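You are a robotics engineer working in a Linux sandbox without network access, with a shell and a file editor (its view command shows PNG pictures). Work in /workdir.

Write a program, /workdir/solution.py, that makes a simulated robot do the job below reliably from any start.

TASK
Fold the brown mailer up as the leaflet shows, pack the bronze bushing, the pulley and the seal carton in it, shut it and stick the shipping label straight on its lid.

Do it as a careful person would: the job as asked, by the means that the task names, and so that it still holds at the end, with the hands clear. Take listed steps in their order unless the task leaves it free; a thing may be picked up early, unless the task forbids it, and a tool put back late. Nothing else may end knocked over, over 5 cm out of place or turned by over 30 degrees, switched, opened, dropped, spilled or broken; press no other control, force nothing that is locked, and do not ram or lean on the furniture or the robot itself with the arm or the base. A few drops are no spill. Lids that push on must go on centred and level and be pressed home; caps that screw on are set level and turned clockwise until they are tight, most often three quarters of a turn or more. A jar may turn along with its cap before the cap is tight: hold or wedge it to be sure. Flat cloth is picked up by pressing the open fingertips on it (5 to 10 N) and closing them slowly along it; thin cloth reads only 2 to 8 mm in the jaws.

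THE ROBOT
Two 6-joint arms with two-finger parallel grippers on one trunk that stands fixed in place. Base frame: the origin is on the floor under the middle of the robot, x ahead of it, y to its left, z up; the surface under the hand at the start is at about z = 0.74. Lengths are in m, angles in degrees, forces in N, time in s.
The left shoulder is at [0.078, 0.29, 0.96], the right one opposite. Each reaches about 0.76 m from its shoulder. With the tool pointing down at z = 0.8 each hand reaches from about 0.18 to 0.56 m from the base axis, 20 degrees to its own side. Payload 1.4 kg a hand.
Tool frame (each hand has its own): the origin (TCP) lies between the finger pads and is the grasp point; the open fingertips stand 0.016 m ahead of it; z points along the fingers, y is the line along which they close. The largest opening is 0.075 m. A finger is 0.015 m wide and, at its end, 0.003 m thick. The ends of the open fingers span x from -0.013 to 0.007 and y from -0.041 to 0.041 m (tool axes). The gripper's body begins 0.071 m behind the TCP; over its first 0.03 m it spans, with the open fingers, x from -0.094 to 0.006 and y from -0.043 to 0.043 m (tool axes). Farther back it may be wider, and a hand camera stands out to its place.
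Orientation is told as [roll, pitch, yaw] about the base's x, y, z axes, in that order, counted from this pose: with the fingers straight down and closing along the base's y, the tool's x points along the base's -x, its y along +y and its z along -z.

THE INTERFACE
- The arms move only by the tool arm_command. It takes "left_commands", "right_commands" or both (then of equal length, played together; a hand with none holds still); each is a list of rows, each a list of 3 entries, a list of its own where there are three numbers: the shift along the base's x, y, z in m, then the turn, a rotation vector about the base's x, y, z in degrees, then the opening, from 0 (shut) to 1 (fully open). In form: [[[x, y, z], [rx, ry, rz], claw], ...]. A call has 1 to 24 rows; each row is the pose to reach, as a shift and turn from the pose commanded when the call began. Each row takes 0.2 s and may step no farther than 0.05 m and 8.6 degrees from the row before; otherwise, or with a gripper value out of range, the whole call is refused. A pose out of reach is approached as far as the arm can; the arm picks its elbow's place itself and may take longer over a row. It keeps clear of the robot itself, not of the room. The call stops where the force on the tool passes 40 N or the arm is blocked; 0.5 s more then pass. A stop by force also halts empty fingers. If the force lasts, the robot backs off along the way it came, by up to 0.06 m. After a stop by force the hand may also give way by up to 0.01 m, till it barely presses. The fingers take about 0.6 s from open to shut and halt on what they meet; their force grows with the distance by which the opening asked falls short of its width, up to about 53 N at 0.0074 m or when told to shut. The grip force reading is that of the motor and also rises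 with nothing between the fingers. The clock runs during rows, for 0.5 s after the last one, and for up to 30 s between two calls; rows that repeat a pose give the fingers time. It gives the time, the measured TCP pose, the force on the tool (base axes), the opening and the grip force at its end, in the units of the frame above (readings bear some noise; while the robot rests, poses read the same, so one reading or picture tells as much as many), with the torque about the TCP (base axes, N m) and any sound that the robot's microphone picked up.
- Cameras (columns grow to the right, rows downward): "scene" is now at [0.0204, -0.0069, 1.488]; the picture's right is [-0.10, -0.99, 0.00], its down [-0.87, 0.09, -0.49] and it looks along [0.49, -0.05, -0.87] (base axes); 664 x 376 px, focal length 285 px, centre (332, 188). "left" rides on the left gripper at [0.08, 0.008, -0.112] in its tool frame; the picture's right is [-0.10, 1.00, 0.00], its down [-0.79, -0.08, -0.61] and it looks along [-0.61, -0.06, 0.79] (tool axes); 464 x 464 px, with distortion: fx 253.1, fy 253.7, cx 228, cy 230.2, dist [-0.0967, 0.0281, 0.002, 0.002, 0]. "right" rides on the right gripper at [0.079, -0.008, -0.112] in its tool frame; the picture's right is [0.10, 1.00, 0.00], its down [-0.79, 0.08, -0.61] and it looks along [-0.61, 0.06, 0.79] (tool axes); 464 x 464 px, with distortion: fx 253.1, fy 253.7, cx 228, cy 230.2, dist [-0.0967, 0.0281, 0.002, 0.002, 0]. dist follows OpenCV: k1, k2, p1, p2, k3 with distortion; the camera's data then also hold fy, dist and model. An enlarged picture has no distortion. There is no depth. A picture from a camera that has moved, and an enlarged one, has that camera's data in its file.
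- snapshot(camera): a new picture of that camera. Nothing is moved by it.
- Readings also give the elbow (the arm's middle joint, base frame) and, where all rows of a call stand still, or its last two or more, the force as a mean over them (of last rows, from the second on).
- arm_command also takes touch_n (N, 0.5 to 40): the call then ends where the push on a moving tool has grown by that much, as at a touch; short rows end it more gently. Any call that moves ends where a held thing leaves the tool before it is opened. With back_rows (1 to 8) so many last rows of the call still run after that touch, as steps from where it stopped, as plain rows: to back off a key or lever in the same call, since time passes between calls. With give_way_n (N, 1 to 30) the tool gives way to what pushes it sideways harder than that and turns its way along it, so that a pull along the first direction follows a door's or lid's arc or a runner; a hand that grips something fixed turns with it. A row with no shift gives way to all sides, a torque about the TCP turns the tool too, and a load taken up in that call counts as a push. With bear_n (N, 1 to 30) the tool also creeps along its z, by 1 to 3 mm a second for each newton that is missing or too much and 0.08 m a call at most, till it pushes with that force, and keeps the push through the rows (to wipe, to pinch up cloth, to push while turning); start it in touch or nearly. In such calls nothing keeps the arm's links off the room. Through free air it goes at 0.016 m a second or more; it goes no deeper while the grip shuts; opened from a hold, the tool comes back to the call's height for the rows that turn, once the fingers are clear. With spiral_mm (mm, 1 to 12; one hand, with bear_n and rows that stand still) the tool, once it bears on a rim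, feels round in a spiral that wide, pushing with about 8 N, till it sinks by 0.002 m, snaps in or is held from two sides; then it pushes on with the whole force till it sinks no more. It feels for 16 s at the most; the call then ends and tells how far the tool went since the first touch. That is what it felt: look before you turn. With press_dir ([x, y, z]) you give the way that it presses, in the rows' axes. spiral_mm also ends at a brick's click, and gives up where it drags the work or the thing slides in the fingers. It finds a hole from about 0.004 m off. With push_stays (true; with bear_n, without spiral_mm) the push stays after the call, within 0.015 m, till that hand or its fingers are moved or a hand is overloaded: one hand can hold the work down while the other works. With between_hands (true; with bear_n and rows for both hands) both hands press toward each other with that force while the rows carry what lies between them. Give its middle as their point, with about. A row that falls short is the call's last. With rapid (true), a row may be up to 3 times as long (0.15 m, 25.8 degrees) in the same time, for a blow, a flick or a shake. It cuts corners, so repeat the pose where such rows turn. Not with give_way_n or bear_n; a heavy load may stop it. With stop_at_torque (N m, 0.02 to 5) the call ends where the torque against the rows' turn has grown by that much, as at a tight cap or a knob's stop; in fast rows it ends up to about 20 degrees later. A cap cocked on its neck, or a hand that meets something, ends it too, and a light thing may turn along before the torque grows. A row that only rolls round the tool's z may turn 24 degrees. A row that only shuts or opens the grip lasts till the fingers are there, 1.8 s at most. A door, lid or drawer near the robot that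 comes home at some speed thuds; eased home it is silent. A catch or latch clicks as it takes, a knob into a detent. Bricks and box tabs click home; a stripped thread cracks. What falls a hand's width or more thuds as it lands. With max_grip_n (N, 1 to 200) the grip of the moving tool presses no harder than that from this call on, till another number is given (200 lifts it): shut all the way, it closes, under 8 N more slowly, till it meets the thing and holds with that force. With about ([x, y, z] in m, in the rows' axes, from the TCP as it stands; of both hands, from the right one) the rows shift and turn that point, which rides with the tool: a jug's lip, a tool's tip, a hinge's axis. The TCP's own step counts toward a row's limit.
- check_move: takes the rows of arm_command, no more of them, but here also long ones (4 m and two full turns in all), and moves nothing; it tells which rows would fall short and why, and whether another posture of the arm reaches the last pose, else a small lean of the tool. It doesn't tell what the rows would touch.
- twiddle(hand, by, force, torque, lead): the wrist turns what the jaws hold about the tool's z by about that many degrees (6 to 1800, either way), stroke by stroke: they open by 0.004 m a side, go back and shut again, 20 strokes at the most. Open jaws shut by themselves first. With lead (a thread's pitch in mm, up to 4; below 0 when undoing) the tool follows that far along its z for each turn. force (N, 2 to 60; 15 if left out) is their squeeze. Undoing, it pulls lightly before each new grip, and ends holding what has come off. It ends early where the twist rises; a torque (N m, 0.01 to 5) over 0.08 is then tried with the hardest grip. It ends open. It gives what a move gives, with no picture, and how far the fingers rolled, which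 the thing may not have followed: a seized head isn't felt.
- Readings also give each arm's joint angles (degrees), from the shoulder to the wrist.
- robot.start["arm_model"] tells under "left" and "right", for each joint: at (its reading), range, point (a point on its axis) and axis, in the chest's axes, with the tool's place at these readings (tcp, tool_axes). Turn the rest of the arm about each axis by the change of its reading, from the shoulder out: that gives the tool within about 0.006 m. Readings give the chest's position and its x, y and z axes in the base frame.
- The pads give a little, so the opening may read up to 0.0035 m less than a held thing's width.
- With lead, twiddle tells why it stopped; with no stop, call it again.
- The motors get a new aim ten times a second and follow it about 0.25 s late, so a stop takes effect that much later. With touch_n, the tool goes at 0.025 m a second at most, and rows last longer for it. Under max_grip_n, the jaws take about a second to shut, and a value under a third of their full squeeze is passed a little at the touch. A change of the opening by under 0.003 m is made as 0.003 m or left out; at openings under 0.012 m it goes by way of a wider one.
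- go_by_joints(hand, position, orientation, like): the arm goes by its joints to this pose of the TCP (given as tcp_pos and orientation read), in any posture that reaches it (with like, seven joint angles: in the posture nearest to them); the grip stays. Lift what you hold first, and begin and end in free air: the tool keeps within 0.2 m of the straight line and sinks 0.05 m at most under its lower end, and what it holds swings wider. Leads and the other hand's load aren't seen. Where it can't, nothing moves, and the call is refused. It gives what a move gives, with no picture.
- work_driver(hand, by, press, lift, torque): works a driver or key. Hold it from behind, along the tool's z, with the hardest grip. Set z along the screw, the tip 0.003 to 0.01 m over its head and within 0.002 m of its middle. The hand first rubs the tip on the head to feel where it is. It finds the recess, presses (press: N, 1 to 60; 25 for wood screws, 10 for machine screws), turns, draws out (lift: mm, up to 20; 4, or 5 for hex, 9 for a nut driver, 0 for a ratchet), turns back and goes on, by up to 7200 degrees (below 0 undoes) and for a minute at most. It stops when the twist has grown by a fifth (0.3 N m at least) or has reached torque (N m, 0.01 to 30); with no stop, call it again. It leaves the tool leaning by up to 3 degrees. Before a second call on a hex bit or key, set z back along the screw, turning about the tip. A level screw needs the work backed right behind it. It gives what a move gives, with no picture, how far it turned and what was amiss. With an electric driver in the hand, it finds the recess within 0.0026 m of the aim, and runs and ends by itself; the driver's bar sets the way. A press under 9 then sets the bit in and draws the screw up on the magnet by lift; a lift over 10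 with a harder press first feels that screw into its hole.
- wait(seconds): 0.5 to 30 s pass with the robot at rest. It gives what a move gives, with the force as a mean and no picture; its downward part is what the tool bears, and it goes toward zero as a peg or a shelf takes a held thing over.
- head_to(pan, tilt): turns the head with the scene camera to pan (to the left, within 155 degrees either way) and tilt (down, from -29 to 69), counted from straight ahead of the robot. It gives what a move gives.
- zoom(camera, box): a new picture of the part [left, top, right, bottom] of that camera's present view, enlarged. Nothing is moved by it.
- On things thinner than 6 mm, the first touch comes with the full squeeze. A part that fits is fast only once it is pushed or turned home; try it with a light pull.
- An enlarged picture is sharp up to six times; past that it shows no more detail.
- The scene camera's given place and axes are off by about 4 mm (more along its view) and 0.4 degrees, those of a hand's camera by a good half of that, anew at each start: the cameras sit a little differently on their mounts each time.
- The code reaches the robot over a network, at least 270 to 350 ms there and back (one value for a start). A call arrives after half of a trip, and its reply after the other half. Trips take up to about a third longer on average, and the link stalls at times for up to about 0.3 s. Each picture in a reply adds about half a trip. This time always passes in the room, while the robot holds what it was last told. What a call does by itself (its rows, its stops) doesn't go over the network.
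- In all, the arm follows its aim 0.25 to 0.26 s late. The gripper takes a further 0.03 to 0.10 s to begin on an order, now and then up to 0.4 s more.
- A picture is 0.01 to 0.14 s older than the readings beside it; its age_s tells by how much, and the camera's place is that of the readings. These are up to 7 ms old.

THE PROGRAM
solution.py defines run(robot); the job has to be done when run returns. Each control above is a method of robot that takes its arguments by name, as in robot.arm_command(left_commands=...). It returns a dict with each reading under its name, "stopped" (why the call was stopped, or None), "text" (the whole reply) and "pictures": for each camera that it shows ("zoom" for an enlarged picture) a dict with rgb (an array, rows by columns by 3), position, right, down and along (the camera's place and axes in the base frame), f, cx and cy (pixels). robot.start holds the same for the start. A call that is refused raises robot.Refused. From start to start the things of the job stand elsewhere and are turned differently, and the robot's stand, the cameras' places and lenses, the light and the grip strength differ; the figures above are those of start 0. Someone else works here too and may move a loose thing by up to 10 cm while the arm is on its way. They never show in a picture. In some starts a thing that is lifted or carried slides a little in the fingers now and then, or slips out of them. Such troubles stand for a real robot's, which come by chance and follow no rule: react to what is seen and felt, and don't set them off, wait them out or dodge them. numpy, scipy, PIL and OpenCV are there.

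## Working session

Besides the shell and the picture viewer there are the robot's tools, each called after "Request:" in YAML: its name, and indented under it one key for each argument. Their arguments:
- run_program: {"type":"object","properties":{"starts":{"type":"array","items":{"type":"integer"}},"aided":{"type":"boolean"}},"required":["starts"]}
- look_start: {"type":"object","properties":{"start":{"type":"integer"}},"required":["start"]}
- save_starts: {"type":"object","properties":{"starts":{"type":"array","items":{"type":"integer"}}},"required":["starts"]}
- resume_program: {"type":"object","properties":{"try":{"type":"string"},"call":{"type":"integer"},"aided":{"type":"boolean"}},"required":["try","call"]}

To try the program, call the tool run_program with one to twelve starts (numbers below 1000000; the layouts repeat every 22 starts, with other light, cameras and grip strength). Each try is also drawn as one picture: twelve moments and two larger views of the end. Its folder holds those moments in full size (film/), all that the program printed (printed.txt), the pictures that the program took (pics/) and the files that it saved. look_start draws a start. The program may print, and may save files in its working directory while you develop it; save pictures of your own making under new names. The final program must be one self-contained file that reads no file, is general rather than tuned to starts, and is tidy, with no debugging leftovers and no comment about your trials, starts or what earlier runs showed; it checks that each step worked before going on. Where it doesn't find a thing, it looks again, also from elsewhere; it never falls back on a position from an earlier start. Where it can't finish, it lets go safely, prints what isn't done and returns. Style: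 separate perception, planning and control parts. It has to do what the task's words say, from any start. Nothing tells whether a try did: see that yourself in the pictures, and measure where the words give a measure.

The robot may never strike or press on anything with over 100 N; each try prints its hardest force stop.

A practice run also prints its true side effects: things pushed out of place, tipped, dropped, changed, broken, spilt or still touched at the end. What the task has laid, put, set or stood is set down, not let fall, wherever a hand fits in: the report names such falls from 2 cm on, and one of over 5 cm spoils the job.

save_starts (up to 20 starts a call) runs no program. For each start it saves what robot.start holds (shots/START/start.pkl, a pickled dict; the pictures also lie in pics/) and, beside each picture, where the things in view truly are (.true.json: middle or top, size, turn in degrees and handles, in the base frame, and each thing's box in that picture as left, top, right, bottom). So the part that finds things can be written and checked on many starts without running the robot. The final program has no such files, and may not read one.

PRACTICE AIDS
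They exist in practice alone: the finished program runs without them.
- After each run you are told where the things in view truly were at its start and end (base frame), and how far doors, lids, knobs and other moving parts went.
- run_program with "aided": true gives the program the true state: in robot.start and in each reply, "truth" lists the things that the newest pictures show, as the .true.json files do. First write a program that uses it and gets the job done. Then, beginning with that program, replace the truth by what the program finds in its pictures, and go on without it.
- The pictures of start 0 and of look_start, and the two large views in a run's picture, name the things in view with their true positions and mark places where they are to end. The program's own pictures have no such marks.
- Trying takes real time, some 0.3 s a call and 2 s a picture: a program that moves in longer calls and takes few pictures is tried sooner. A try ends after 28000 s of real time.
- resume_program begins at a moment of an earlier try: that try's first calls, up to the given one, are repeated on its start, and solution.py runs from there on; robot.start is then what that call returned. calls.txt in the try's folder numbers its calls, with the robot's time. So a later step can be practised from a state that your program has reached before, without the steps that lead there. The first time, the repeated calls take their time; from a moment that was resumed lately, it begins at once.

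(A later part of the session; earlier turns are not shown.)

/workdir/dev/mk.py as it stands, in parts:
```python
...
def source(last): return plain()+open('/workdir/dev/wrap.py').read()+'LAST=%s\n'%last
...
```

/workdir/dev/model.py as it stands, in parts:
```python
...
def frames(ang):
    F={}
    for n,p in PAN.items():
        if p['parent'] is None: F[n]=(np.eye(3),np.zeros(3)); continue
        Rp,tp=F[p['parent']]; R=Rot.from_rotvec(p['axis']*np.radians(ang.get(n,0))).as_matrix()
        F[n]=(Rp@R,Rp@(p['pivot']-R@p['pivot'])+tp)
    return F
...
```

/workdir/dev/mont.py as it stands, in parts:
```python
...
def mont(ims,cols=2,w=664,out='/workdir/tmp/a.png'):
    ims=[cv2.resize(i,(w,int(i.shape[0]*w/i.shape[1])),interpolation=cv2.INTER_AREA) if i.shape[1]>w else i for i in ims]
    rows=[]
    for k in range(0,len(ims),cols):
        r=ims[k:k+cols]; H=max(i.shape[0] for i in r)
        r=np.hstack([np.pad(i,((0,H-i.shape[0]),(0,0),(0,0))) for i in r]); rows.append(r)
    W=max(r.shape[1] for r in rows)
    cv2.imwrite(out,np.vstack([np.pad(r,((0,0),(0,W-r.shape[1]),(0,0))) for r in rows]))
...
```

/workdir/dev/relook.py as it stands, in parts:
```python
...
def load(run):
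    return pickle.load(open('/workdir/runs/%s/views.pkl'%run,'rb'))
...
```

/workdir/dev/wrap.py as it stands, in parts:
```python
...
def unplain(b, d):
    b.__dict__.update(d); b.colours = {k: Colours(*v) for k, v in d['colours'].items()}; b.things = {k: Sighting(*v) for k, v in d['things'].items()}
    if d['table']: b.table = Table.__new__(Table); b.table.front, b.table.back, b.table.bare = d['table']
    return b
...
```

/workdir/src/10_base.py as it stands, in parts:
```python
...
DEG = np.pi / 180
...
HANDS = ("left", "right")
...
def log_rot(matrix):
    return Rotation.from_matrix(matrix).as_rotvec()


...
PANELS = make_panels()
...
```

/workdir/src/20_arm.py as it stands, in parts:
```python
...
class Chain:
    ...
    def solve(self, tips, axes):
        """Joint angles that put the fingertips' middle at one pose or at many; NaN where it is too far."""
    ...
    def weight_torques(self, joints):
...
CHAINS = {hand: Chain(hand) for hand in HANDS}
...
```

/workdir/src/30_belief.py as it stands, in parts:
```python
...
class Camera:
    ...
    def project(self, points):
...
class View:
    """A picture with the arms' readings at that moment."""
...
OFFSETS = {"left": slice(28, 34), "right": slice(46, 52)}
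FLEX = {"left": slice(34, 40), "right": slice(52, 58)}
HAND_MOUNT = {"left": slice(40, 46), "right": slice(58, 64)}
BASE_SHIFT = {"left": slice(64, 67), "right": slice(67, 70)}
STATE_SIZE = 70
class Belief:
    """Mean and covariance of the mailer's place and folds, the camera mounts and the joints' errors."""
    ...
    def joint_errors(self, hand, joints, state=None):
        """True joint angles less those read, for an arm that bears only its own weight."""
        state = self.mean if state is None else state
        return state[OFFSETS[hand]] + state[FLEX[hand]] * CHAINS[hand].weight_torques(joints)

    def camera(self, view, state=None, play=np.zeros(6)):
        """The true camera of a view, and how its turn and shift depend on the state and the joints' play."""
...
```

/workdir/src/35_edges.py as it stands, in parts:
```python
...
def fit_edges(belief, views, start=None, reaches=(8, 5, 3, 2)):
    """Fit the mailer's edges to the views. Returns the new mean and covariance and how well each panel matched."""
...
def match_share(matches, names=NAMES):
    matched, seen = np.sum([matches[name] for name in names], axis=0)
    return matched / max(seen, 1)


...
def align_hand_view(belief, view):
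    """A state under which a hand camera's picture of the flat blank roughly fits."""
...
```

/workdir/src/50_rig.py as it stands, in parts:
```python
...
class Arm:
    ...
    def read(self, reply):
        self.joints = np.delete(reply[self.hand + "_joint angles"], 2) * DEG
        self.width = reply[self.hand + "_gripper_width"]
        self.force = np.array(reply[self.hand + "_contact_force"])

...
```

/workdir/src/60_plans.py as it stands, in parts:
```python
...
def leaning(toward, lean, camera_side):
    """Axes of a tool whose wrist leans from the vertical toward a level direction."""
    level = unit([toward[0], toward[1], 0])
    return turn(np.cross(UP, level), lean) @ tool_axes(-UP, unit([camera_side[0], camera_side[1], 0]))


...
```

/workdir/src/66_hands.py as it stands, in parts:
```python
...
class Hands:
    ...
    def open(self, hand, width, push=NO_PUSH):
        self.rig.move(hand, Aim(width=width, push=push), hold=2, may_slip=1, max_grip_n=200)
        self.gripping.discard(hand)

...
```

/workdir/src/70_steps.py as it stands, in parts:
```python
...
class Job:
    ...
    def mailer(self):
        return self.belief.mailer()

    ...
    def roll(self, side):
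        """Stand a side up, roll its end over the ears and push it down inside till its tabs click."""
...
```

```bash
cd /workdir && cat src/20_arm.py | sed -n 1,171p
```

```text
# ======================================================================================
# The arms: kinematics, errors of the readings, room taken up
# ======================================================================================

FINGERTIP = np.array([0.0, 0.0, 0.016])
JAW_SPAN = 0.075
HAND_CAMERA = np.array([0.08, 0.0, -0.112])
DOWN = np.diag([-1.0, 1.0, -1.0])
SERVO_STIFFNESS = np.array([80.0, 80.0, 80.0, 10.0, 10.0, 10.0])  # N m per radian
JOINT_FRICTION = np.array([0.12, 0.15, 0.2, 0.5, 0.45, 0.55]) * DEG  # lag of a moving joint
LOAD_FRICTION = np.array([0, 0.105, 0.1, 0.5, 0.9, 0]) * DEG  # more lag for each N m that it bears
WRIST_DELAY = np.array([0, 0, 0, 0.6, 0.6, 0.6])  # rows by which a joint trails the shoulder

UPPER_ARM, FOREARM, FOREARM_BEND, WRIST_LINK = 0.264, np.hypot(0.245, 0.06), np.arctan2(0.06, 0.245), 0.074
WRIST_CENTRE = np.array([-0.044, 0.0, -0.1824])  # from the fingertips, along the tool's axes


def fill_finger():
    """Balls (x, y, z, radius in mm, from the fingertip) that fill one finger."""
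    balls = []
    for depth, radius in ((1.5, 1.5), (5, 2.2), (10, 3), (17, 4), (26, 5.3), (37, 7.3), (51, 9.8), (68, 12.5)):
        back = np.interp(depth, [0, 9, 16, 36, 54, 64, 68], [-4, -10, -19, -37, -55, -75, -95])
        balls += [(x, radius, -depth, radius) for x in np.linspace(7 - radius, back + radius, 4 if depth < 60 else 5)]
    return np.array(balls)


FINGER_BALLS = MM * fill_finger()
BODY_BALLS = MM * np.array(
    [(x, y, -94, 14) for x in range(-83, 0, 19) for y in (-33, -11, 11, 33)]
    + [(-44, 0, z, 31) for z in (-116, -141, -166, -191)]
    + [(x, 0, -136, 10) for x in (0, 20, 40, 58)]
    + [(80, 0, -134, 20)]
)


FINGER_RODS = MM * np.array([[(6, 1, 0), (6, 20, -68)], [(0, 1, 0), (-70, 20, -68)], [(0, 0, -68), (-44, 0, -190)]])


def hand_rods(width):
    """Lines inside the fingers and the hand: their starts and their ends."""
    finger = FINGER_RODS[:2] + [0, width / 2, 0]
    return np.swapaxes(np.vstack([finger, finger * [1, -1, 1], FINGER_RODS[2:]]), 0, 1)


def hand_balls(width):
    finger = FINGER_BALLS + [0, width / 2, 0, 0]
    return np.vstack([finger, finger * [1, -1, 1, 1], BODY_BALLS])


def carried(balls, tips, axes):
    """Balls of the tool's frame at one pose or at many."""
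    centres = balls[:, :3] @ np.swapaxes(axes, -1, -2) + tips[..., None, :]
    return np.concatenate([centres, np.broadcast_to(balls[:, 3:], centres.shape[:-1] + (1,))], -1)


class Chain:
    """The six joints of one arm."""

    def __init__(self, hand):
        self.side = 1 if hand == "left" else -1
        y, mirror = 0.3 * self.side, -self.side
        self.base = np.array([0.06, y, TABLE_Z])
        self.zero = np.radians([0, 0, 90, 90, 90, 0])
        self.limits = np.radians([[-148, 173], [-88, 118], [20, 175], [-88, 88], [2, 178], [-118, 118]])
        self.points = np.array(
            [[0.06, y, 0.919], [0.08, y, 0.96], [0.08, y, 1.224], [0.325, y, 1.284], [0.3645, y, 1.21], [0.325, y, 1.1747]]
        )
        self.axes = np.array([[0, 0, mirror], [0, 1, 0], [0, 1, 0], [0, 1, 0], [-mirror, 0, 0], [0, 0, -mirror]], float)
        self.tcp = np.array([0.281, y, 1.0436])

    def forward(self, joints):
        """TCP, tool axes, and a point and the direction of each joint's axis."""
        rotation, shift, points, axes = np.eye(3), np.zeros(3), [], []
        for point, axis, angle in zip(self.points, self.axes, joints - self.zero):
            points.append(rotation @ point + shift)
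            axes.append(rotation @ axis)
            step = exp_rot(axis * angle)
            rotation, shift = rotation @ step, rotation @ (point - step @ point) + shift
        return rotation @ self.tcp + shift, rotation @ DOWN, np.array(points), np.array(axes)

    def tip(self, joints):
        tcp, rotation = self.forward(joints)[:2]
        return tcp + rotation @ FINGERTIP, rotation

    def tips(self, joints):
        """The fingertips' poses for many postures at once."""
        angles = (joints - self.zero) * [-self.side, 1, 1, 1, self.side, self.side]
        wrist = Rotation.from_euler("ZYX", np.c_[angles[:, 0], angles[:, 1:4].sum(1), angles[:, 4]])
        axes = (wrist * Rotation.from_rotvec(angles[:, 5:] * UP)).as_matrix() @ DOWN
        return self.link_balls(joints)[:, 1, :3] - axes @ WRIST_CENTRE, axes

    def solve(self, tips, axes):
        """Joint angles that put the fingertips' middle at one pose or at many; NaN where it is too far."""
        wrist = tips + axes @ WRIST_CENTRE - self.base
        heading = np.arctan2(wrist[..., 1], wrist[..., 0])
        rotation = axes @ DOWN
        c, s = np.cos(heading)[..., None], np.sin(heading)[..., None]
        ahead, left = c * rotation[..., 0, :] + s * rotation[..., 1, :], c * rotation[..., 1, :] - s * rotation[..., 0, :]
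        pitch = np.arctan2(ahead[..., 2], rotation[..., 2, 2])
        out = np.hypot(wrist[..., 0], wrist[..., 1]) - 0.02 + WRIST_LINK * np.sin(pitch)
        up = wrist[..., 2] + TABLE_Z - 0.96 + WRIST_LINK * np.cos(pitch)
        cosine = (out ** 2 + up ** 2 - UPPER_ARM ** 2 - FOREARM ** 2) / (2 * UPPER_ARM * FOREARM)
        bend = np.arccos(np.where(np.abs(cosine) < 1, cosine, np.nan))
        shoulder = np.arctan2(out, up) - np.arctan2(FOREARM * np.sin(bend), UPPER_ARM + FOREARM * np.cos(bend))
        elbow = bend + FOREARM_BEND
        return np.stack([
            -self.side * heading, shoulder, elbow, pitch - shoulder - elbow + np.pi,
            np.pi / 2 - self.side * np.arcsin(np.clip(left[..., 2], -1, 1)), self.side * np.arctan2(left[..., 0], left[..., 1]),
        ], -1)

    def margin(self, joints):
        """Degrees left to the nearest joint limit."""
        return np.nan_to_num(np.minimum(joints - self.limits[:, 0], self.limits[:, 1] - joints).min(-1) / DEG, nan=-90)

    def weight_torques(self, joints):
        tcp, rotation, points, axes = self.forward(joints)
        centres = [points[1:3].mean(0), points[2:4].mean(0), points[4], points[5], tcp - rotation @ [0.04, 0, 0.09]]
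        masses = np.array([1.3, 1.0, 0.45, 0.35, 0.7])
        torques = np.zeros(6)
        for j in range(1, 6):
            lever = masses[j - 1:] @ (np.array(centres[j - 1:]) - points[j])
            torques[j] = 9.81 * (axes[j][1] * lever[0] - axes[j][0] * lever[1])
        return torques

    def tip_slopes(self, joints):
        """The fingertips' shift for each joint's turn, one row a joint."""
        tcp, rotation, points, axes = self.forward(joints)
        return np.cross(axes, tcp + rotation @ FINGERTIP - points)

    def push_torques(self, joints, force):
        return self.tip_slopes(joints) @ force

    def friction(self, joints):
        return JOINT_FRICTION + LOAD_FRICTION * np.abs(self.weight_torques(joints))

    def link_balls(self, joints):
        """Balls (x, y, z, radius) that fill the links, for one posture or for many."""
        heading = -self.side * joints[..., :1]

        def along(angle):
            return np.concatenate([np.sin(angle) * np.cos(heading), np.sin(angle) * np.sin(heading), np.cos(angle)], -1)

        pitch = joints[..., 1:4].sum(-1, keepdims=True) - np.pi
        shoulder = self.base + 0.22 * UP + 0.02 * along(0 * pitch + np.pi / 2)
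        elbow = shoulder + UPPER_ARM * along(joints[..., 1:2])
        wrist = elbow + FOREARM * along(joints[..., 1:2] + joints[..., 2:3] - FOREARM_BEND)
        centre = wrist - WRIST_LINK * along(pitch)
        motor = centre + 0.04 * along(pitch + np.pi / 2)
        links = ((motor, centre, 0.04, 2), (wrist, motor, 0.042, 3), (elbow, wrist, 0.045, 7), (shoulder, elbow, 0.045, 5))
        return np.concatenate([
            np.concatenate([np.linspace(a, b, count, axis=-2), np.full(a.shape[:-1] + (count, 1), radius)], -1)
            for a, b, radius, count in links
        ], -2)

    def balls(self, joints, width):
        """Balls that fill the whole arm: the fingers first, then the hand and the links."""
        return np.vstack([carried(hand_balls(width), *self.tip(joints)), self.link_balls(joints)])


CHAINS = {hand: Chain(hand) for hand in HANDS}


def gaps(balls, others):
    """How far each ball is from the nearest of some others."""
    flat = balls.reshape(-1, 4)
    return ((cdist(flat[:, :3], others[:, :3]) - others[:, 3]).min(1) - flat[:, 3]).reshape(balls.shape[:-1])


def gap_between(balls, others):
    return gaps(balls, others).min()
```

```bash
cd /workdir && cat > dev/calq.py <<'EOF'
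"calibration quality: sequential result against a joint refit"
import sys; sys.path.insert(0,'/workdir/dev'); import mk,os,re,glob; os.chdir('/workdir/tmp'); exec(mk.source(0))
P=builtins.print
def getview(d):
    n,p,j,w=d['view']; return View(n,dict(p,rgb=cv2.imdecode(p['rgb'],1)),j,w), unplain(Belief(),pickle.loads(d['prior']))
def tip_of(b,h,q,state=None):
    state=b.mean if state is None else state
    t,a=CHAINS[h].tip(q+b.joint_errors(h,q,state)); return t+state[BASE_SHIFT[h]],a
for run in sys.argv[1:]:
    V=pickle.load(open('/workdir/runs/%s/views.pkl'%run,'rb'))
    hv=[k for k in range(2,20) if V[k]['view'][0]!='scene' and V[k]['n']<48]
    vs=[getview(V[k]) for k in hv]; last=getview(V[hv[-1]+1])[1]; first=vs[0][1]
    first.colours=last.colours
    shares=[]
    for (v,b),k in zip(vs,hv):
        nxt=getview(V[k+1])[1]; shares.append('%s%s'%(v.name[0],'' if np.abs(nxt.mean-b.mean).max()>1e-9 else 'X'))
    used=[v for (v,b),s in zip(vs,shares) if 'X' not in s]
    mean,cov,m=fit_edges(first,used,last.mean,(5,3,2,2))
    P(run,' '.join(shares),'joint share %.2f'%match_share(m))
    for h in HANDS:
        o=[]
        for tip,lean in (([.58,.21,.745],20),([.35,.0,.745],10),([.42,.3*CHAINS[h].side,.75],0)):
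            q=CHAINS[h].solve(np.array(tip),leaning(CHAINS[h].base-tip,lean,tip-CHAINS[h].base))
            if np.isnan(q).any(): continue
            rel=lambda s:(tip_of(last,h,q,s)[0]-last.mailer(s).origin)
            J=np.array([(rel(mean+1e-5*e)-rel(mean))/1e-5 for e in np.eye(STATE_SIZE)]).T
            o.append('d%s sd%s'%(np.round((rel(mean)-rel(last.mean))*1e3).astype(int).tolist(),np.round(np.sqrt(np.diag(J@cov@J.T))*1e3,1).tolist()))
        P('  ',h,'offs',np.round(last.mean[OFFSETS[h]]/DEG,1).tolist(),'base',np.round(last.mean[BASE_SHIFT[h]]*1e3).tolist(),*o)
EOF
python3 dev/calq.py 110_start4 109_start4 110_start21 109_start21 110_start22 110_start15 110_start29 110_start31
```

```text
110_start4 l l l l l l r r r r r r joint share 0.94
   left offs [-0.7, 0.1, -0.4, 4.1, -0.5, -2.8] base [11.0, -1.0, -3.0] d[0, 0, 0] sd[1.0, 1.5, 1.0] d[0, 0, 0] sd[0.9, 0.7, 0.9] d[0, 0, 0] sd[1.6, 0.7, 0.8]
   right offs [0.6, -0.4, -0.8, 3.7, 2.5, -0.7] base [7.0, 4.0, -4.0] d[0, 0, 0] sd[1.3, 1.1, 1.1] d[0, 0, 0] sd[3.1, 0.8, 1.1]
109_start4 l l l l l l r r r r r r joint share 0.94
   left offs [-0.6, 0.1, -0.5, 4.3, -0.5, -2.7] base [11.0, -0.0, -3.0] d[0, 0, 0] sd[1.0, 1.5, 1.0] d[0, 0, 0] sd[0.9, 0.7, 0.8] d[0, 0, 0] sd[1.6, 0.7, 0.8]
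   right offs [0.6, -0.4, -0.8, 3.6, 2.5, -0.8] base [7.0, 4.0, -4.0] d[0, 0, 0] sd[1.3, 1.1, 1.1] d[0, 0, 0] sd[3.1, 0.8, 1.1]
110_start21 l lX lX l l lX lX lX lX r r r r r r joint share 0.95
   left offs [0.4, 0.3, 0.1, 3.5, -0.8, -1.6] base [11.0, 2.0, 7.0] d[1, 0, 0] sd[3.8, 1.6, 2.2] d[1, 0, 0] sd[2.4, 2.3, 2.7] d[1, 0, 0] sd[5.1, 2.3, 2.7]
   right offs [0.2, -0.6, -0.1, -2.7, -0.5, 0.1] base [-8.0, -2.0, 2.0] d[0, 0, 0] sd[1.5, 1.4, 1.2] d[0, 0, 0] sd[1.8, 0.7, 1.1]
109_start21 l lX lX l l lX lX lX lX r r r r r r joint share 0.96
   left offs [0.4, 0.2, 0.1, 3.5, -0.8, -1.5] base [12.0, 2.0, 7.0] d[1, 0, 0] sd[3.8, 1.6, 2.2] d[0, 0, 0] sd[2.4, 2.3, 2.7] d[1, 0, 0] sd[5.0, 2.3, 2.7]
   right offs [0.1, -0.8, 0.0, -2.6, -0.6, -0.2] base [-8.0, -1.0, 2.0] d[0, 0, 0] sd[1.3, 1.4, 1.0] d[0, 0, 0] sd[1.4, 0.8, 0.9]
110_start22 l l l l l l r r r r r r joint share 0.98
   left offs [0.7, -0.8, -0.3, -0.8, 2.2, 0.2] base [-5.0, -3.0, -1.0] d[0, 0, 0] sd[2.1, 1.1, 1.3] d[0, 0, 0] sd[1.4, 1.6, 1.5] d[0, 0, 0] sd[3.0, 0.9, 1.5]
   right offs [-0.3, -0.4, -0.5, 1.8, 0.6, -1.9] base [2.0, 3.0, -3.0] d[0, 0, 0] sd[1.3, 1.3, 1.2] d[0, 0, 0] sd[2.3, 0.7, 1.1]
110_start15 l l l l l l r r r r r r joint share 0.97
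   left offs [0.5, -0.6, -0.8, -0.2, 1.7, 0.1] base [-3.0, -2.0, -2.0] d[0, 0, 0] sd[0.9, 1.0, 1.0] d[0, 0, 0] sd[1.2, 1.1, 1.1] d[0, 0, 0] sd[1.6, 0.7, 1.1]
   right offs [-0.2, 0.1, -0.2, -1.1, 0.1, -3.0] base [-5.0, 2.0, 3.0] d[0, 0, 0] sd[1.4, 1.4, 1.2] d[0, 0, 0] sd[3.2, 0.8, 1.2]
110_start29 l l l l l l r r r r r r joint share 0.95
   left offs [-0.1, -1.1, -0.1, 1.3, -1.4, 0.0] base [4.0, -0.0, -1.0] d[0, 0, 0] sd[1.9, 1.5, 1.1] d[0, 0, 0] sd[1.1, 1.1, 1.1] d[0, 0, 0] sd[2.8, 0.8, 1.0]
   right offs [-0.4, -0.1, 0.0, 2.7, 0.9, 1.9] base [6.0, -1.0, -1.0] d[0, 0, 0] sd[1.1, 1.1, 1.1] d[0, 0, 0] sd[2.3, 0.8, 1.1]
110_start31 l l l l l l r r r r r r joint share 0.97
   left offs [0.8, 1.6, -0.3, 3.7, 2.8, -3.6] base [4.0, -0.0, 3.0] d[0, 0, 0] sd[1.6, 1.3, 1.1] d[0, 0, 0] sd[0.9, 1.1, 1.1] d[0, 0, 0] sd[2.4, 0.7, 1.0]
   right offs [-0.1, -0.4, -0.3, 3.8, -0.1, -0.9] base [4.0, 3.0, -5.0] d[0, 0, 0] sd[1.3, 1.2, 1.2] d[0, 0, 0] sd[2.6, 0.8, 1.2]
```

```bash
cd /workdir && cat > dev/caldraw.py <<'EOF'
import sys; sys.path.insert(0,'/workdir/dev'); import mk,os,re,glob; os.chdir('/workdir/tmp'); exec(mk.source(0))
from mont import mont
P=builtins.print
def getview(d):
    n,p,j,w=d['view']; return View(n,dict(p,rgb=cv2.imdecode(p['rgb'],1)),j,w), unplain(Belief(),pickle.loads(d['prior']))
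def draw(im,cam,m,col):
    for name in m.frames:
        o=PANELS[name].outline; R,t=m.frames[name]; o=np.vstack([np.linspace(a,b,6) for a,b in zip(o,np.roll(o,-1,0))]); pts=np.c_[o[:,:2],np.zeros(len(o))]@R.T+t
        cv2.polylines(im,[np.round(cam.project(pts)*8).astype(np.int32)],True,col,1,cv2.LINE_AA,3)
V=pickle.load(open('/workdir/runs/%s/views.pkl'%sys.argv[1],'rb')); ims=[]
for k in map(int,sys.argv[2:]):
    v,b=getview(V[k]); st=align_hand_view(b,v); mean,cov,m=fit_edges(b,[v],st,(5,3,2))
    P(k,'share %.2f'%match_share(m),'colours',np.round(b.colours[v.name],2).tolist(),'offs',np.round(mean[OFFSETS[v.name]]/DEG,1).tolist(),np.round(mean[BASE_SHIFT[v.name]]*1e3).tolist())
    im=v.picture['rgb'][...,::-1].copy(); draw(im,b.camera(v,st)[0],b.mailer(st),(255,0,0)); draw(im,b.camera(v,mean)[0],b.mailer(mean),(0,0,255)); ims.append(im)
mont(ims,3,464)
EOF
python3 dev/caldraw.py 110_start21 2 3 4 5 7 8
```

```text
2 share 0.96 colours [5.25, 0.44999998807907104, 0.12999999523162842, 0.029999999329447746] offs [0.8, 0.0, 0.3, 3.3, -0.8, -1.8] [8.0, 1.0, 3.0]
3 share 0.41 colours [5.050000190734863, 0.46000000834465027, 0.14000000059604645, 0.03999999910593033] offs [0.7, 0.3, -0.6, 4.1, -0.5, -1.7] [8.0, 1.0, 2.0]
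4 share 0.40 colours [5.079999923706055, 0.46000000834465027, 0.14000000059604645, 0.03999999910593033] offs [0.5, 0.0, -0.1, 3.5, -0.4, -1.7] [8.0, 1.0, 4.0]
5 share 0.95 colours [5.070000171661377, 0.46000000834465027, 0.14000000059604645, 0.03999999910593033] offs [1.0, 0.6, -0.6, 3.3, -0.6, -1.2] [10.0, 3.0, 3.0]
7 share 0.43 colours [5.03000020980835, 0.46000000834465027, 0.14000000059604645, 0.03999999910593033] offs [0.4, 0.6, 0.3, 3.0, -0.8, -1.6] [8.0, 1.0, 10.0]
8 share 0.39 colours [5.099999904632568, 0.46000000834465027, 0.14000000059604645, 0.03999999910593033] offs [0.7, 0.8, -0.8, 3.9, -0.7, -1.4] [9.0, 3.0, 7.0]
```

View /workdir/tmp/a.png

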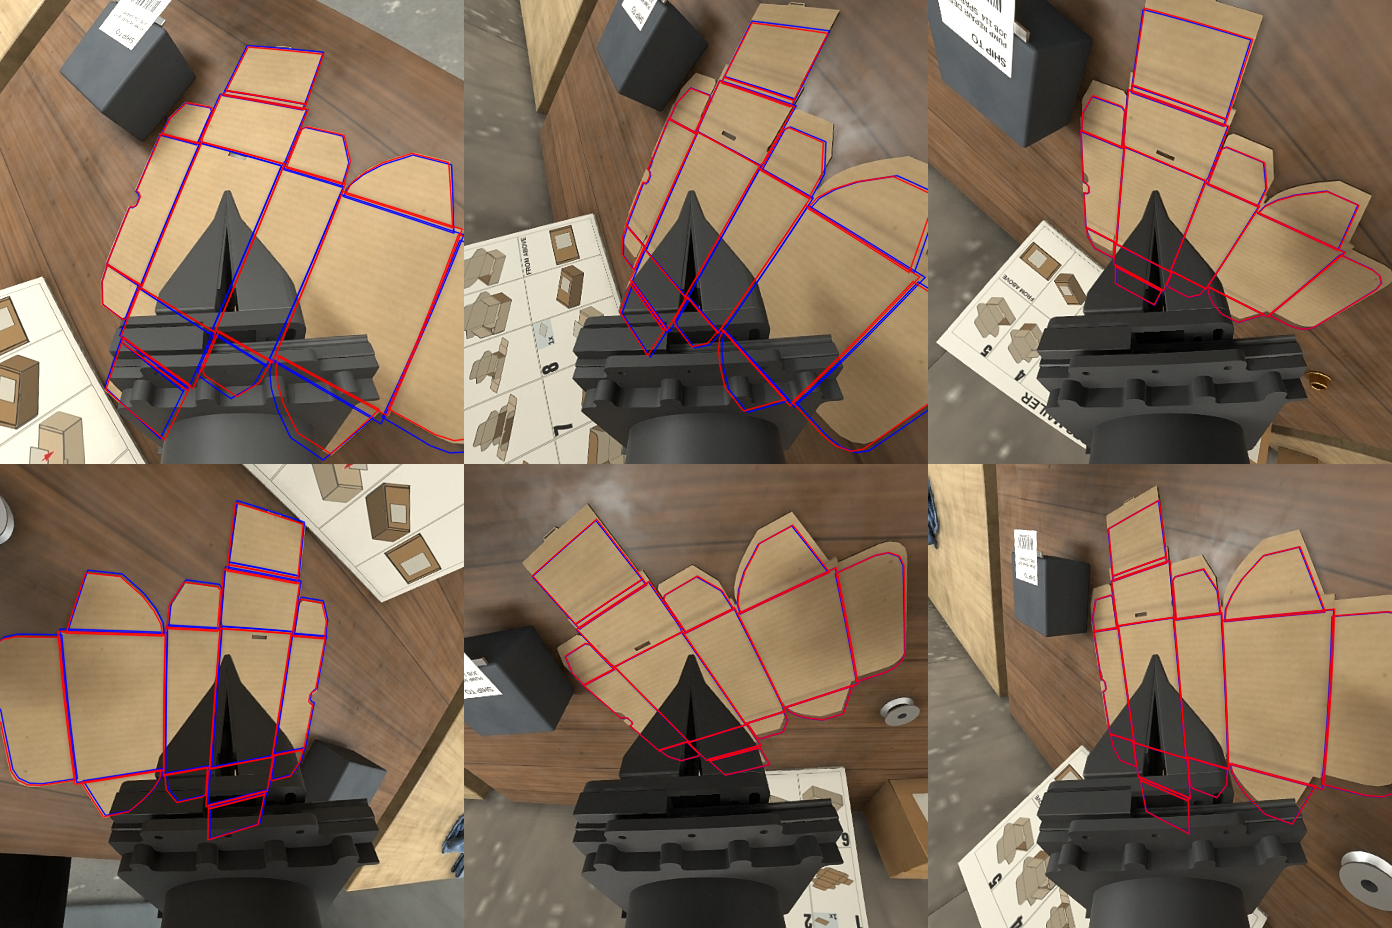

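```bash
cd /workdir && grep -n "JOINT_PLAY" src/*.py | head -3; cat > dev/calfree.py <<'EOF'
import sys; sys.path.insert(0,'/workdir/dev'); import mk,os,re,glob; os.chdir('/workdir/tmp'); exec(mk.source(0))
P=builtins.print
def getview(d):
    n,p,j,w=d['view']; return View(n,dict(p,rgb=cv2.imdecode(p['rgb'],1)),j,w), unplain(Belief(),pickle.loads(d['prior']))
for run in sys.argv[1:]:
  V=pickle.load(open('/workdir/runs/%s/views.pkl'%run,'rb'))
  hv=[k for k in range(2,22) if V[k]['view'][0]!='scene' and V[k]['n']<52]
  P(run)
  for k in hv:
    v,_=getview(V[k]); b=getview(V[2])[1]; h=v.name
    st=align_hand_view(b,v); mean,cov,m=fit_edges(b,[v],st,(8,5,3,2))
    q=v.joints[h]; c0=Camera(v.picture,v.position,v.axes); c=b.camera(v,mean)[0]
    P(' ',k,h[0],'share %.2f'%match_share(m),'q',np.round(q/DEG).astype(int).tolist(),'tq',np.round(CHAINS[h].weight_torques(q),1)[1:].tolist(),'err',np.round(b.joint_errors(h,q,mean)/DEG,1).tolist(),np.round(mean[BASE_SHIFT[h]]*1e3).astype(int).tolist(),'mnt',np.round(mean[HAND_MOUNT[h]][3:]*1e3).astype(int).tolist())
EOF
python3 dev/calfree.py 110_start21 110_start4
```

```text
src/35_edges.py:2:JOINT_PLAY = np.array([0.12, 0.12, 0.15, 0.2, 0.2, 0.25]) * DEG
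src/35_edges.py:87:    information = np.diag(np.r_[np.zeros(STATE_SIZE), np.tile(JOINT_PLAY ** -2, len(views))])
110_start21
  2 l share 0.96 q [29, 68, 44, 54, 41, 82] tq [13.0, 5.4, 0.5, 0.5, -0.0] err [0.8, 1.1, 0.7, 3.5, -0.7, -1.8] [8, 1, 3] mnt [0, -1, -1]
  3 l share 0.93 q [34, 32, 115, -17, 56, 102] tq [9.3, 4.9, 1.3, 0.3, -0.0] err [-1.3, 2.3, -1.1, 3.9, -1.5, -2.4] [8, 2, 3] mnt [-1, -1, 0]
  4 l share 0.97 q [59, 39, 79, 33, 100, 103] tq [10.9, 5.8, 1.0, -0.1, -0.0] err [-2.0, 1.1, 0.3, 3.1, -1.3, -3.6] [5, -1, 3] mnt [-1, -1, 0]
  5 l share 0.96 q [44, 37, 83, 27, 103, -96] tq [10.8, 5.8, 1.1, -0.1, 0.0] err [-0.6, 1.6, -0.2, 3.1, -1.2, -2.4] [5, -2, 3] mnt [0, 1, 0]
  6 l share 0.97 q [35, 60, 43, 68, 76, -31] tq [12.4, 5.4, 0.4, 0.1, -0.0] err [0.4, 0.8, 0.4, 3.5, -0.7, -1.9] [7, -3, 4] mnt [-1, 1, -1]
  7 l share 0.95 q [55, 57, 39, 73, 94, 58] tq [12.2, 5.4, 0.5, -0.0, -0.0] err [-1.8, 1.0, 0.7, 2.8, -0.5, -3.2] [6, -2, 4] mnt [-1, 0, 0]
  8 l share 0.98 q [30, 35, 94, 27, 50, 56] tq [10.0, 5.3, 0.8, 0.4, -0.0] err [-0.5, 2.2, -1.3, 4.2, -0.7, -2.0] [10, 2, 4] mnt [-1, -1, -1]
  9 l share 0.95 q [42, 34, 95, 14, 71, 97] tq [10.2, 5.7, 1.2, 0.2, -0.0] err [-1.6, 1.9, -0.4, 3.7, -1.4, -3.0] [7, 0, 3] mnt [-1, -1, 0]
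  10 l share 0.96 q [46, 48, 63, 43, 79, 94] tq [11.9, 5.8, 0.9, 0.1, -0.0] err [-1.7, 1.2, 0.1, 3.6, -0.9, -3.0] [7, -1, 4] mnt [-1, -1, 0]
  11 r share 0.95 q [36, -2, 144, 4, 124, -79] tq [4.7, 4.9, 1.0, -0.3, 0.0] err [0.7, -1.2, 0.6, -1.2, -0.3, 0.9] [-2, -1, -1] mnt [0, 0, 0]
  12 r share 0.97 q [37, 49, 57, 76, 97, 104] tq [11.2, 5.1, 0.1, -0.1, 0.0] err [-0.0, -0.4, -0.3, -2.0, -0.1, 0.2] [-2, -2, -2] mnt [0, 0, 0]
  13 r share 0.97 q [-2, 35, 85, 63, 43, 83] tq [9.5, 4.8, 0.1, 0.5, -0.0] err [-0.6, -0.6, 0.0, -1.7, -0.2, -0.5] [-2, 1, -1] mnt [0, 0, 0]
  14 r share 0.96 q [22, 56, 51, 83, 101, -69] tq [11.6, 4.8, -0.2, -0.1, -0.0] err [0.2, -0.5, -0.1, -2.1, -0.9, 0.6] [-4, -1, -2] mnt [0, 1, 0]
  15 r share 0.88 q [5, 16, 118, 30, 81, -90] tq [7.2, 5.0, 0.7, 0.1, 0.0] err [0.1, -1.4, 0.7, -1.7, -0.5, 0.0] [-3, 0, -2] mnt [0, 1, 0]
  16 r share 0.94 q [39, 15, 116, 47, 117, -5] tq [6.7, 4.6, 0.2, -0.3, 0.0] err [0.6, -0.6, 0.2, -1.6, -0.6, 1.0] [-2, 0, -1] mnt [0, 0, 0]
110_start4
  2 l share 0.98 q [52, 4, 148, -4, 127, -104] tq [4.9, 4.3, 1.0, -0.3, 0.0] err [-2.0, 3.1, -1.0, 1.5, -1.4, -4.3] [9, 1, -1] mnt [1, 0, 1]
  3 l share 0.94 q [59, 52, 79, 74, 131, -10] tq [10.3, 3.9, -0.5, -0.4, 0.0] err [-2.9, 1.7, -0.6, 1.6, 0.8, -4.7] [7, -1, 1] mnt [0, 1, 0]
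  4 l share 0.93 q [56, -12, 142, 19, 98, 98] tq [3.8, 5.5, 1.0, -0.1, -0.0] err [-2.2, 2.8, 0.2, 1.7, -1.2, -4.3] [9, 3, 1] mnt [-2, -1, 0]
  5 l share 0.84 q [10, 33, 109, 38, 44, 100] tq [8.5, 4.1, 0.2, 0.5, 0.0] err [0.2, 2.5, -1.6, 2.5, -0.4, -1.5] [7, 4, 2] mnt [0, -1, -1]
  6 l share 0.87 q [39, 46, 74, 66, 88, 111] tq [10.6, 4.7, -0.0, 0.0, 0.0] err [-1.9, 1.5, -0.2, 2.8, -0.2, -3.8] [7, 0, 3] mnt [0, -1, -1]
  7 l share 0.86 q [18, -1, 140, 14, 82, -88] tq [4.9, 5.0, 0.9, 0.1, 0.0] err [-0.1, 3.8, -1.6, 1.9, -0.3, -2.2] [7, 1, 1] mnt [1, 1, 0]
  8 r share 1.00 q [69, 62, 56, 63, 135, -103] tq [12.1, 4.9, 0.1, -0.5, -0.0] err [-1.1, 1.0, -0.6, 1.6, 2.1, -2.5] [3, 5, 2] mnt [1, -1, 0]
  9 r share 0.99 q [57, 6, 143, -15, 112, -102] tq [5.7, 4.8, 1.3, -0.2, 0.0] err [-1.2, 2.7, -1.5, 2.1, 0.9, -2.0] [4, 3, 1] mnt [0, -1, 1]
  10 r share 0.94 q [45, 63, 46, 71, 70, 96] tq [12.4, 5.1, 0.2, 0.2, 0.0] err [-0.1, 0.9, -0.2, 2.1, 3.0, -1.1] [6, 4, 3] mnt [0, 1, -1]
  11 r share 0.90 q [29, 22, 107, 30, 40, 92] tq [8.2, 5.2, 0.7, 0.5, -0.0] err [0.5, 2.2, -1.4, 1.7, 2.8, -0.2] [5, 1, 2] mnt [0, 1, 0]
  12 r share 0.99 q [64, 29, 99, 33, 97, 94] tq [9.2, 5.3, 0.8, -0.0, -0.0] err [-1.2, 1.6, -0.9, 2.0, 2.2, -2.3] [4, 3, 2] mnt [0, 1, 0]
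  13 r share 0.94 q [37, 50, 57, 68, 81, -99] tq [11.5, 5.3, 0.3, 0.1, 0.0] err [0.1, 1.3, -0.6, 2.8, 2.4, -1.0] [7, 4, 4] mnt [0, -1, -1]
```

```bash
cd /workdir && cat > dev/caljoint.py <<'EOF'
"camera poses of single views, then the arm model with free play fitted to them"
import sys; sys.path.insert(0,'/workdir/dev'); import mk,os,re,glob; os.chdir('/workdir/tmp'); exec(mk.source(0))
P=builtins.print
def getview(d):
    n,p,j,w=d['view']; return View(n,dict(p,rgb=cv2.imdecode(p['rgb'],1)),j,w), unplain(Belief(),pickle.loads(d['prior']))
def rel(b,v,state,play=np.zeros(6)):
    c=b.camera(v,state,play)[0]; M=b.mailer(state); return M.axes.T@(c.position-M.origin), M.axes.T@c.axes
def poses(run):
    f='/workdir/tmp/cal_%s.pkl'%run
    if os.path.exists(f): return pickle.load(open(f,'rb'))
    V=pickle.load(open('/workdir/runs/%s/views.pkl'%run,'rb')); out=[]
    for k in [k for k in range(2,min(22,len(V))) if V[k]['view'][0]!='scene' and V[k]['n']<52]:
        v,_=getview(V[k]); b=getview(V[2])[1]; h=v.name
        for i in range(HAND_MOUNT[h].start,HAND_MOUNT[h].stop): b.cov[i,i]*=9
        st=align_hand_view(b,v); mean,cov,m=fit_edges(b,[v],st,(8,5,3,2,2))
        if match_share(m)<.8: continue
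        p,A=rel(b,v,mean)
        d=lambda s:np.r_[rel(b,v,s)[0]-p,log_rot(rel(b,v,s)[1]@A.T)]
        J=np.array([d(mean+1e-6*e)/1e-6 for e in np.eye(STATE_SIZE)]).T
        out.append((k,V[k],p,A,J@cov@J.T,match_share(m)))
    pickle.dump((V[2],out),open(f,'wb')); return V[2],out
def solve(run,PL):
    d0,out=poses(run); b=getview(d0)[1]; vs=[getview(o[1])[0] for o in out]; n=len(out)
    x=np.r_[b.mean,np.zeros(6*n)]; prior=x.copy(); I=np.diag(np.r_[np.zeros(STATE_SIZE),np.tile(PL**-2,n)]); I[:STATE_SIZE,:STATE_SIZE]=np.linalg.inv(b.cov)
    W=[np.linalg.inv(np.diag([.5e-3]*3+[.1*DEG]*3)**2) for o in out]
    def res(x,i):
        p,A=rel(b,vs[i],x[:STATE_SIZE],x[STATE_SIZE+6*i:][:6]); return np.r_[p-out[i][2],log_rot(A@out[i][3].T)]
    for it in range(3):
        H=I.copy(); g=I@(prior-x); chi=0
        for i in range(n):
            r=res(x,i); J=np.zeros((6,len(x))); h=vs[i].name
            for j in list(range(6))+list(range(OFFSETS[h].start,HAND_MOUNT[h].stop))+list(range(BASE_SHIFT[h].start,BASE_SHIFT[h].stop))+list(range(STATE_SIZE+6*i,STATE_SIZE+6*i+6)):
                y=x.copy(); y[j]+=1e-6; J[:,j]=(res(y,i)-r)/1e-6
            H+=J.T@W[i]@J; g-=J.T@W[i]@r; chi+=r@W[i]@r
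        x=x+np.linalg.solve(H,g)
    return b,vs,x,chi,(x-prior)@I@(x-prior),out
if __name__=='__main__':
  for run in sys.argv[1:]:
    b,vs,x,chi,pr,out=solve(run,np.array([.6,.3,.3,.4,.4,.5])*DEG); P(run,'chi %.0f prior %.0f n %d'%(chi,pr,len(vs)))
    for h in HANDS:
        P(' ',h,'offs',np.round(x[OFFSETS[h]]/DEG,1).tolist(),'flex',np.round(x[FLEX[h]]/DEG,2).tolist(),'base',np.round(x[BASE_SHIFT[h]]*1e3).tolist())
        for i,v in enumerate(vs):
            if v.name==h: P('     q',np.round(v.joints[h]/DEG).astype(int).tolist(),'play',np.round(x[STATE_SIZE+6*i:][:6]/DEG,1).tolist())
EOF
python3 dev/caljoint.py 110_start21 110_start4 110_start22
```

```text
110_start21 chi 5 prior 48 n 15
  left offs [-0.3, 1.9, -1.8, 4.0, -0.7, -1.8] flex [0.08, 0.01, 0.06, 0.19, 0.29, 0.3] base [10.0, 4.0, 5.0]
     q [29, 68, 44, 54, 41, 82] play [1.5, -0.3, 0.1, 0.4, 0.0, 0.5]
     q [34, 32, 115, -17, 56, 102] play [-0.5, 0.2, 0.1, -0.1, -0.3, -0.2]
     q [59, 39, 79, 33, 100, 103] play [-0.4, 0.1, 0.1, -0.2, 0.1, -0.4]
     q [44, 37, 83, 27, 103, -96] play [-0.1, 0.1, -0.2, -0.2, -0.3, -0.2]
     q [35, 60, 43, 68, 76, -31] play [1.0, -0.3, 0.0, 0.2, -0.0, 0.4]
     q [55, 57, 39, 73, 94, 58] play [-0.3, 0.1, -0.1, -0.2, 0.4, 0.0]
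     q [30, 35, 94, 27, 50, 56] play [-0.1, 0.1, -0.2, 0.3, 0.0, 0.1]
     q [42, 34, 95, 14, 71, 97] play [-0.5, 0.1, 0.2, -0.2, -0.1, -0.3]
     q [46, 48, 63, 43, 79, 94] play [-0.5, -0.1, -0.2, 0.1, 0.2, -0.0]
  right offs [0.1, -0.8, -0.5, -2.2, -0.5, 0.1] flex [0.08, 0.05, 0.08, 0.36, 0.32, 0.3] base [-8.0, -3.0, 0.0]
     q [36, -2, 144, 4, 124, -79] play [-0.1, -0.1, 0.1, 0.1, -0.2, -0.1]
     q [37, 49, 57, 76, 97, 104] play [-0.0, -0.0, 0.0, -0.1, 0.2, -0.0]
     q [-2, 35, 85, 63, 43, 83] play [0.1, -0.1, -0.1, -0.0, 0.1, 0.2]
     q [22, 56, 51, 83, 101, -69] play [-0.1, -0.0, -0.0, -0.2, -0.1, 0.1]
     q [5, 16, 118, 30, 81, -90] play [0.2, -0.1, 0.0, 0.1, 0.0, -0.1]
     q [39, 15, 116, 47, 117, -5] play [-0.0, 0.3, -0.1, 0.1, -0.0, -0.0]
110_start4 chi 2 prior 38 n 12
  left offs [-0.6, 0.2, -0.6, 4.1, -0.5, -2.7] flex [0.08, 0.01, 0.09, 0.28, 0.31, 0.3] base [11.0, -0.0, -3.0]
     q [52, 4, 148, -4, 127, -104] play [-0.4, -0.0, -0.1, 0.1, -0.4, -0.4]
     q [59, 52, 79, 74, 131, -10] play [-0.2, 0.3, -0.0, 0.0, 0.2, 0.3]
     q [56, -12, 142, 19, 98, 98] play [0.0, 0.2, -0.0, 0.0, 0.0, -0.3]
     q [10, 33, 109, 38, 44, 100] play [0.0, -0.2, -0.1, 0.2, 0.0, 0.0]
     q [39, 46, 74, 66, 88, 111] play [0.1, -0.3, 0.1, -0.1, 0.1, 0.0]
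     q [18, -1, 140, 14, 82, -88] play [0.4, 0.0, 0.1, -0.1, -0.1, 0.2]
  right offs [0.5, -0.1, -0.9, 3.5, 2.4, -0.8] flex [0.08, 0.01, 0.07, 0.31, 0.34, 0.3] base [6.0, 4.0, -4.0]
     q [69, 62, 56, 63, 135, -103] play [-0.0, 0.0, -0.0, 0.1, -0.1, 0.1]
     q [57, 6, 143, -15, 112, -102] play [-0.0, 0.1, 0.0, 0.0, -0.2, -0.1]
     q [45, 63, 46, 71, 70, 96] play [0.2, -0.0, -0.0, -0.1, 0.3, 0.1]
     q [29, 22, 107, 30, 40, 92] play [-0.0, 0.1, 0.0, -0.1, -0.0, 0.0]
     q [64, 29, 99, 33, 97, 94] play [-0.2, -0.1, -0.0, -0.0, 0.0, -0.1]
     q [37, 50, 57, 68, 81, -99] play [0.1, -0.1, 0.0, 0.2, 0.1, 0.1]
110_start22 chi 1 prior 11 n 12
  left offs [0.7, -0.7, -0.6, -0.7, 2.2, 0.2] flex [0.08, 0.06, 0.08, 0.3, 0.31, 0.3] base [-6.0, -3.0, -1.0]
     q [57, 68, 39, 73, 131, -58] play [-0.1, -0.0, -0.1, -0.1, -0.0, -0.1]
     q [33, 57, 44, 79, 67, 36] play [0.1, 0.1, 0.0, -0.0, 0.1, -0.0]
     q [54, 30, 95, 30, 94, 96] play [0.0, 0.1, 0.1, -0.1, 0.3, 0.0]
     q [32, 27, 106, 15, 86, -102] play [0.1, 0.0, -0.0, 0.0, -0.2, -0.0]
     q [22, 32, 97, 39, 45, 44] play [0.2, -0.1, -0.0, 0.2, 0.0, 0.1]
     q [28, 54, 54, 60, 79, -97] play [-0.2, -0.1, 0.0, -0.0, -0.1, 0.0]
  right offs [-0.4, -0.5, -0.6, 1.7, 0.6, -1.9] flex [0.08, 0.05, 0.07, 0.27, 0.27, 0.3] base [2.0, 3.0, -2.0]
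     q [55, 45, 73, 59, 144, -107] play [0.1, 0.1, -0.1, 0.1, 0.1, 0.0]
     q [37, 49, 55, 74, 89, 92] play [0.2, -0.1, -0.0, 0.0, 0.2, 0.1]
     q [6, 32, 89, 50, 43, 96] play [-0.1, 0.1, -0.0, 0.0, -0.2, -0.1]
     q [17, 49, 54, 73, 88, -99] play [0.0, -0.1, -0.1, -0.0, -0.1, 0.2]
     q [19, 7, 130, 10, 91, -90] play [0.0, 0.0, 0.1, -0.1, 0.0, -0.1]
     q [47, 21, 106, 50, 116, 5] play [-0.3, -0.0, 0.1, 0.0, -0.1, -0.2]
```

```bash
cd /workdir && cat > tmp/calall.py <<'EOF'
import sys; sys.argv=['x']; exec(open('/workdir/dev/caljoint.py').read().split("if __name__")[0])
rows=[]
for run in sorted(os.path.basename(r) for r in glob.glob('/workdir/runs/109_*')+glob.glob('/workdir/runs/110_*')):
    b,vs,x,chi,pr,out=solve(run,np.array([.6,.3,.3,.4,.4,.5])*DEG); s=run
    for h in HANDS:
        idx=[i for i,v in enumerate(vs) if v.name==h]; pl=np.array([x[STATE_SIZE+6*i:][:6] for i in idx])/DEG; q=np.array([vs[i].joints[h] for i in idx])/DEG
        dq=np.diff(np.r_[-5,q[:,0]])
        s+=' | %s n%d sd %s J1 %s'%(h[0],len(idx),np.round(pl.std(0),1).tolist(),' '.join('%+.0f:%.1f'%(d,p) for d,p in zip(dq,pl[:,0])) if pl[:,0].std()>.27 else '')
    P(s)
EOF
python3 tmp/calall.py
```

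```text
109_start1 | l n6 sd [0.2, 0.1, 0.1, 0.0, 0.1, 0.2] J1  | r n6 sd [0.1, 0.2, 0.3, 0.2, 0.1, 0.1] J1 
109_start10 | l n6 sd [0.1, 0.1, 0.1, 0.1, 0.1, 0.1] J1  | r n6 sd [0.1, 0.1, 0.0, 0.1, 0.1, 0.1] J1 
109_start11 | l n6 sd [0.1, 0.1, 0.0, 0.1, 0.1, 0.2] J1  | r n6 sd [0.2, 0.0, 0.0, 0.1, 0.2, 0.2] J1 
109_start12 | l n4 sd [0.1, 0.2, 0.1, 0.1, 0.0, 0.1] J1  | r n4 sd [0.2, 0.1, 0.1, 0.2, 0.1, 0.1] J1 
109_start15 | l n6 sd [0.1, 0.1, 0.1, 0.1, 0.2, 0.2] J1  | r n6 sd [0.2, 0.1, 0.0, 0.1, 0.1, 0.1] J1 
109_start16 | l n6 sd [0.2, 0.2, 0.1, 0.1, 0.2, 0.1] J1  | r n6 sd [0.2, 0.1, 0.1, 0.1, 0.1, 0.2] J1 
109_start18 | l n6 sd [0.2, 0.1, 0.0, 0.2, 0.2, 0.3] J1  | r n6 sd [0.1, 0.1, 0.0, 0.2, 0.2, 0.2] J1 
109_start19 | l n6 sd [0.2, 0.1, 0.1, 0.1, 0.1, 0.1] J1  | r n6 sd [0.1, 0.1, 0.1, 0.1, 0.1, 0.1] J1 
109_start21 | l n9 sd [0.7, 0.2, 0.2, 0.2, 0.2, 0.3] J1 +34:1.5 +5:-0.5 +25:-0.4 -15:-0.1 -9:1.0 +20:-0.4 -25:-0.1 +12:-0.5 +3:-0.5 | r n6 sd [0.1, 0.0, 0.1, 0.1, 0.2, 0.1] J1 
109_start3 | l n6 sd [0.2, 0.2, 0.1, 0.2, 0.2, 0.3] J1  | r n6 sd [0.1, 0.1, 0.1, 0.1, 0.1, 0.2] J1 
109_start4 | l n6 sd [0.2, 0.2, 0.1, 0.1, 0.2, 0.2] J1  | r n6 sd [0.1, 0.1, 0.0, 0.1, 0.2, 0.1] J1 
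109_start6 | l n6 sd [0.1, 0.1, 0.1, 0.1, 0.1, 0.1] J1  | r n6 sd [0.1, 0.1, 0.0, 0.1, 0.1, 0.1] J1 
110_start15 | l n6 sd [0.1, 0.1, 0.1, 0.1, 0.2, 0.2] J1  | r n6 sd [0.2, 0.1, 0.1, 0.1, 0.1, 0.1] J1 
110_start21 | l n9 sd [0.7, 0.2, 0.2, 0.2, 0.2, 0.3] J1 +34:1.5 +5:-0.5 +25:-0.4 -15:-0.1 -10:1.0 +20:-0.3 -25:-0.1 +13:-0.5 +3:-0.5 | r n6 sd [0.1, 0.1, 0.1, 0.1, 0.1, 0.1] J1 
110_start22 | l n6 sd [0.1, 0.1, 0.0, 0.1, 0.1, 0.0] J1  | r n6 sd [0.2, 0.1, 0.1, 0.1, 0.1, 0.1] J1 
110_start24 | l n6 sd [0.1, 0.1, 0.1, 0.1, 0.2, 0.1] J1  | r n6 sd [0.2, 0.1, 0.1, 0.1, 0.1, 0.2] J1 
110_start29 | l n6 sd [0.2, 0.2, 0.1, 0.1, 0.2, 0.2] J1  | r n6 sd [0.1, 0.1, 0.1, 0.2, 0.1, 0.2] J1 
110_start31 | l n6 sd [0.2, 0.2, 0.1, 0.1, 0.1, 0.2] J1  | r n6 sd [0.2, 0.1, 0.1, 0.1, 0.2, 0.2] J1 
110_start32 | l n6 sd [0.1, 0.1, 0.1, 0.1, 0.1, 0.2] J1  | r n6 sd [0.2, 0.1, 0.1, 0.2, 0.2, 0.3] J1 
110_start35 | l n6 sd [0.2, 0.1, 0.1, 0.1, 0.1, 0.1] J1  | r n7 sd [0.3, 0.3, 0.3, 0.3, 0.1, 0.4] J1 +63:0.5 -16:-0.6 +5:0.2 -18:-0.1 -4:-0.0 +25:-0.0 -29:0.0
110_start36 | l n6 sd [0.2, 0.1, 0.0, 0.1, 0.1, 0.1] J1  | r n6 sd [0.2, 0.1, 0.1, 0.1, 0.2, 0.2] J1 
110_start39 | l n6 sd [0.1, 0.1, 0.0, 0.1, 0.1, 0.1] J1  | r n6 sd [0.2, 0.1, 0.1, 0.2, 0.1, 0.1] J1 
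110_start4 | l n6 sd [0.2, 0.2, 0.1, 0.1, 0.2, 0.2] J1  | r n6 sd [0.1, 0.1, 0.0, 0.1, 0.2, 0.1] J1 
110_start42 | l n6 sd [0.1, 0.0, 0.0, 0.1, 0.1, 0.1] J1  | r n6 sd [0.2, 0.1, 0.1, 0.2, 0.1, 0.2] J1 
```

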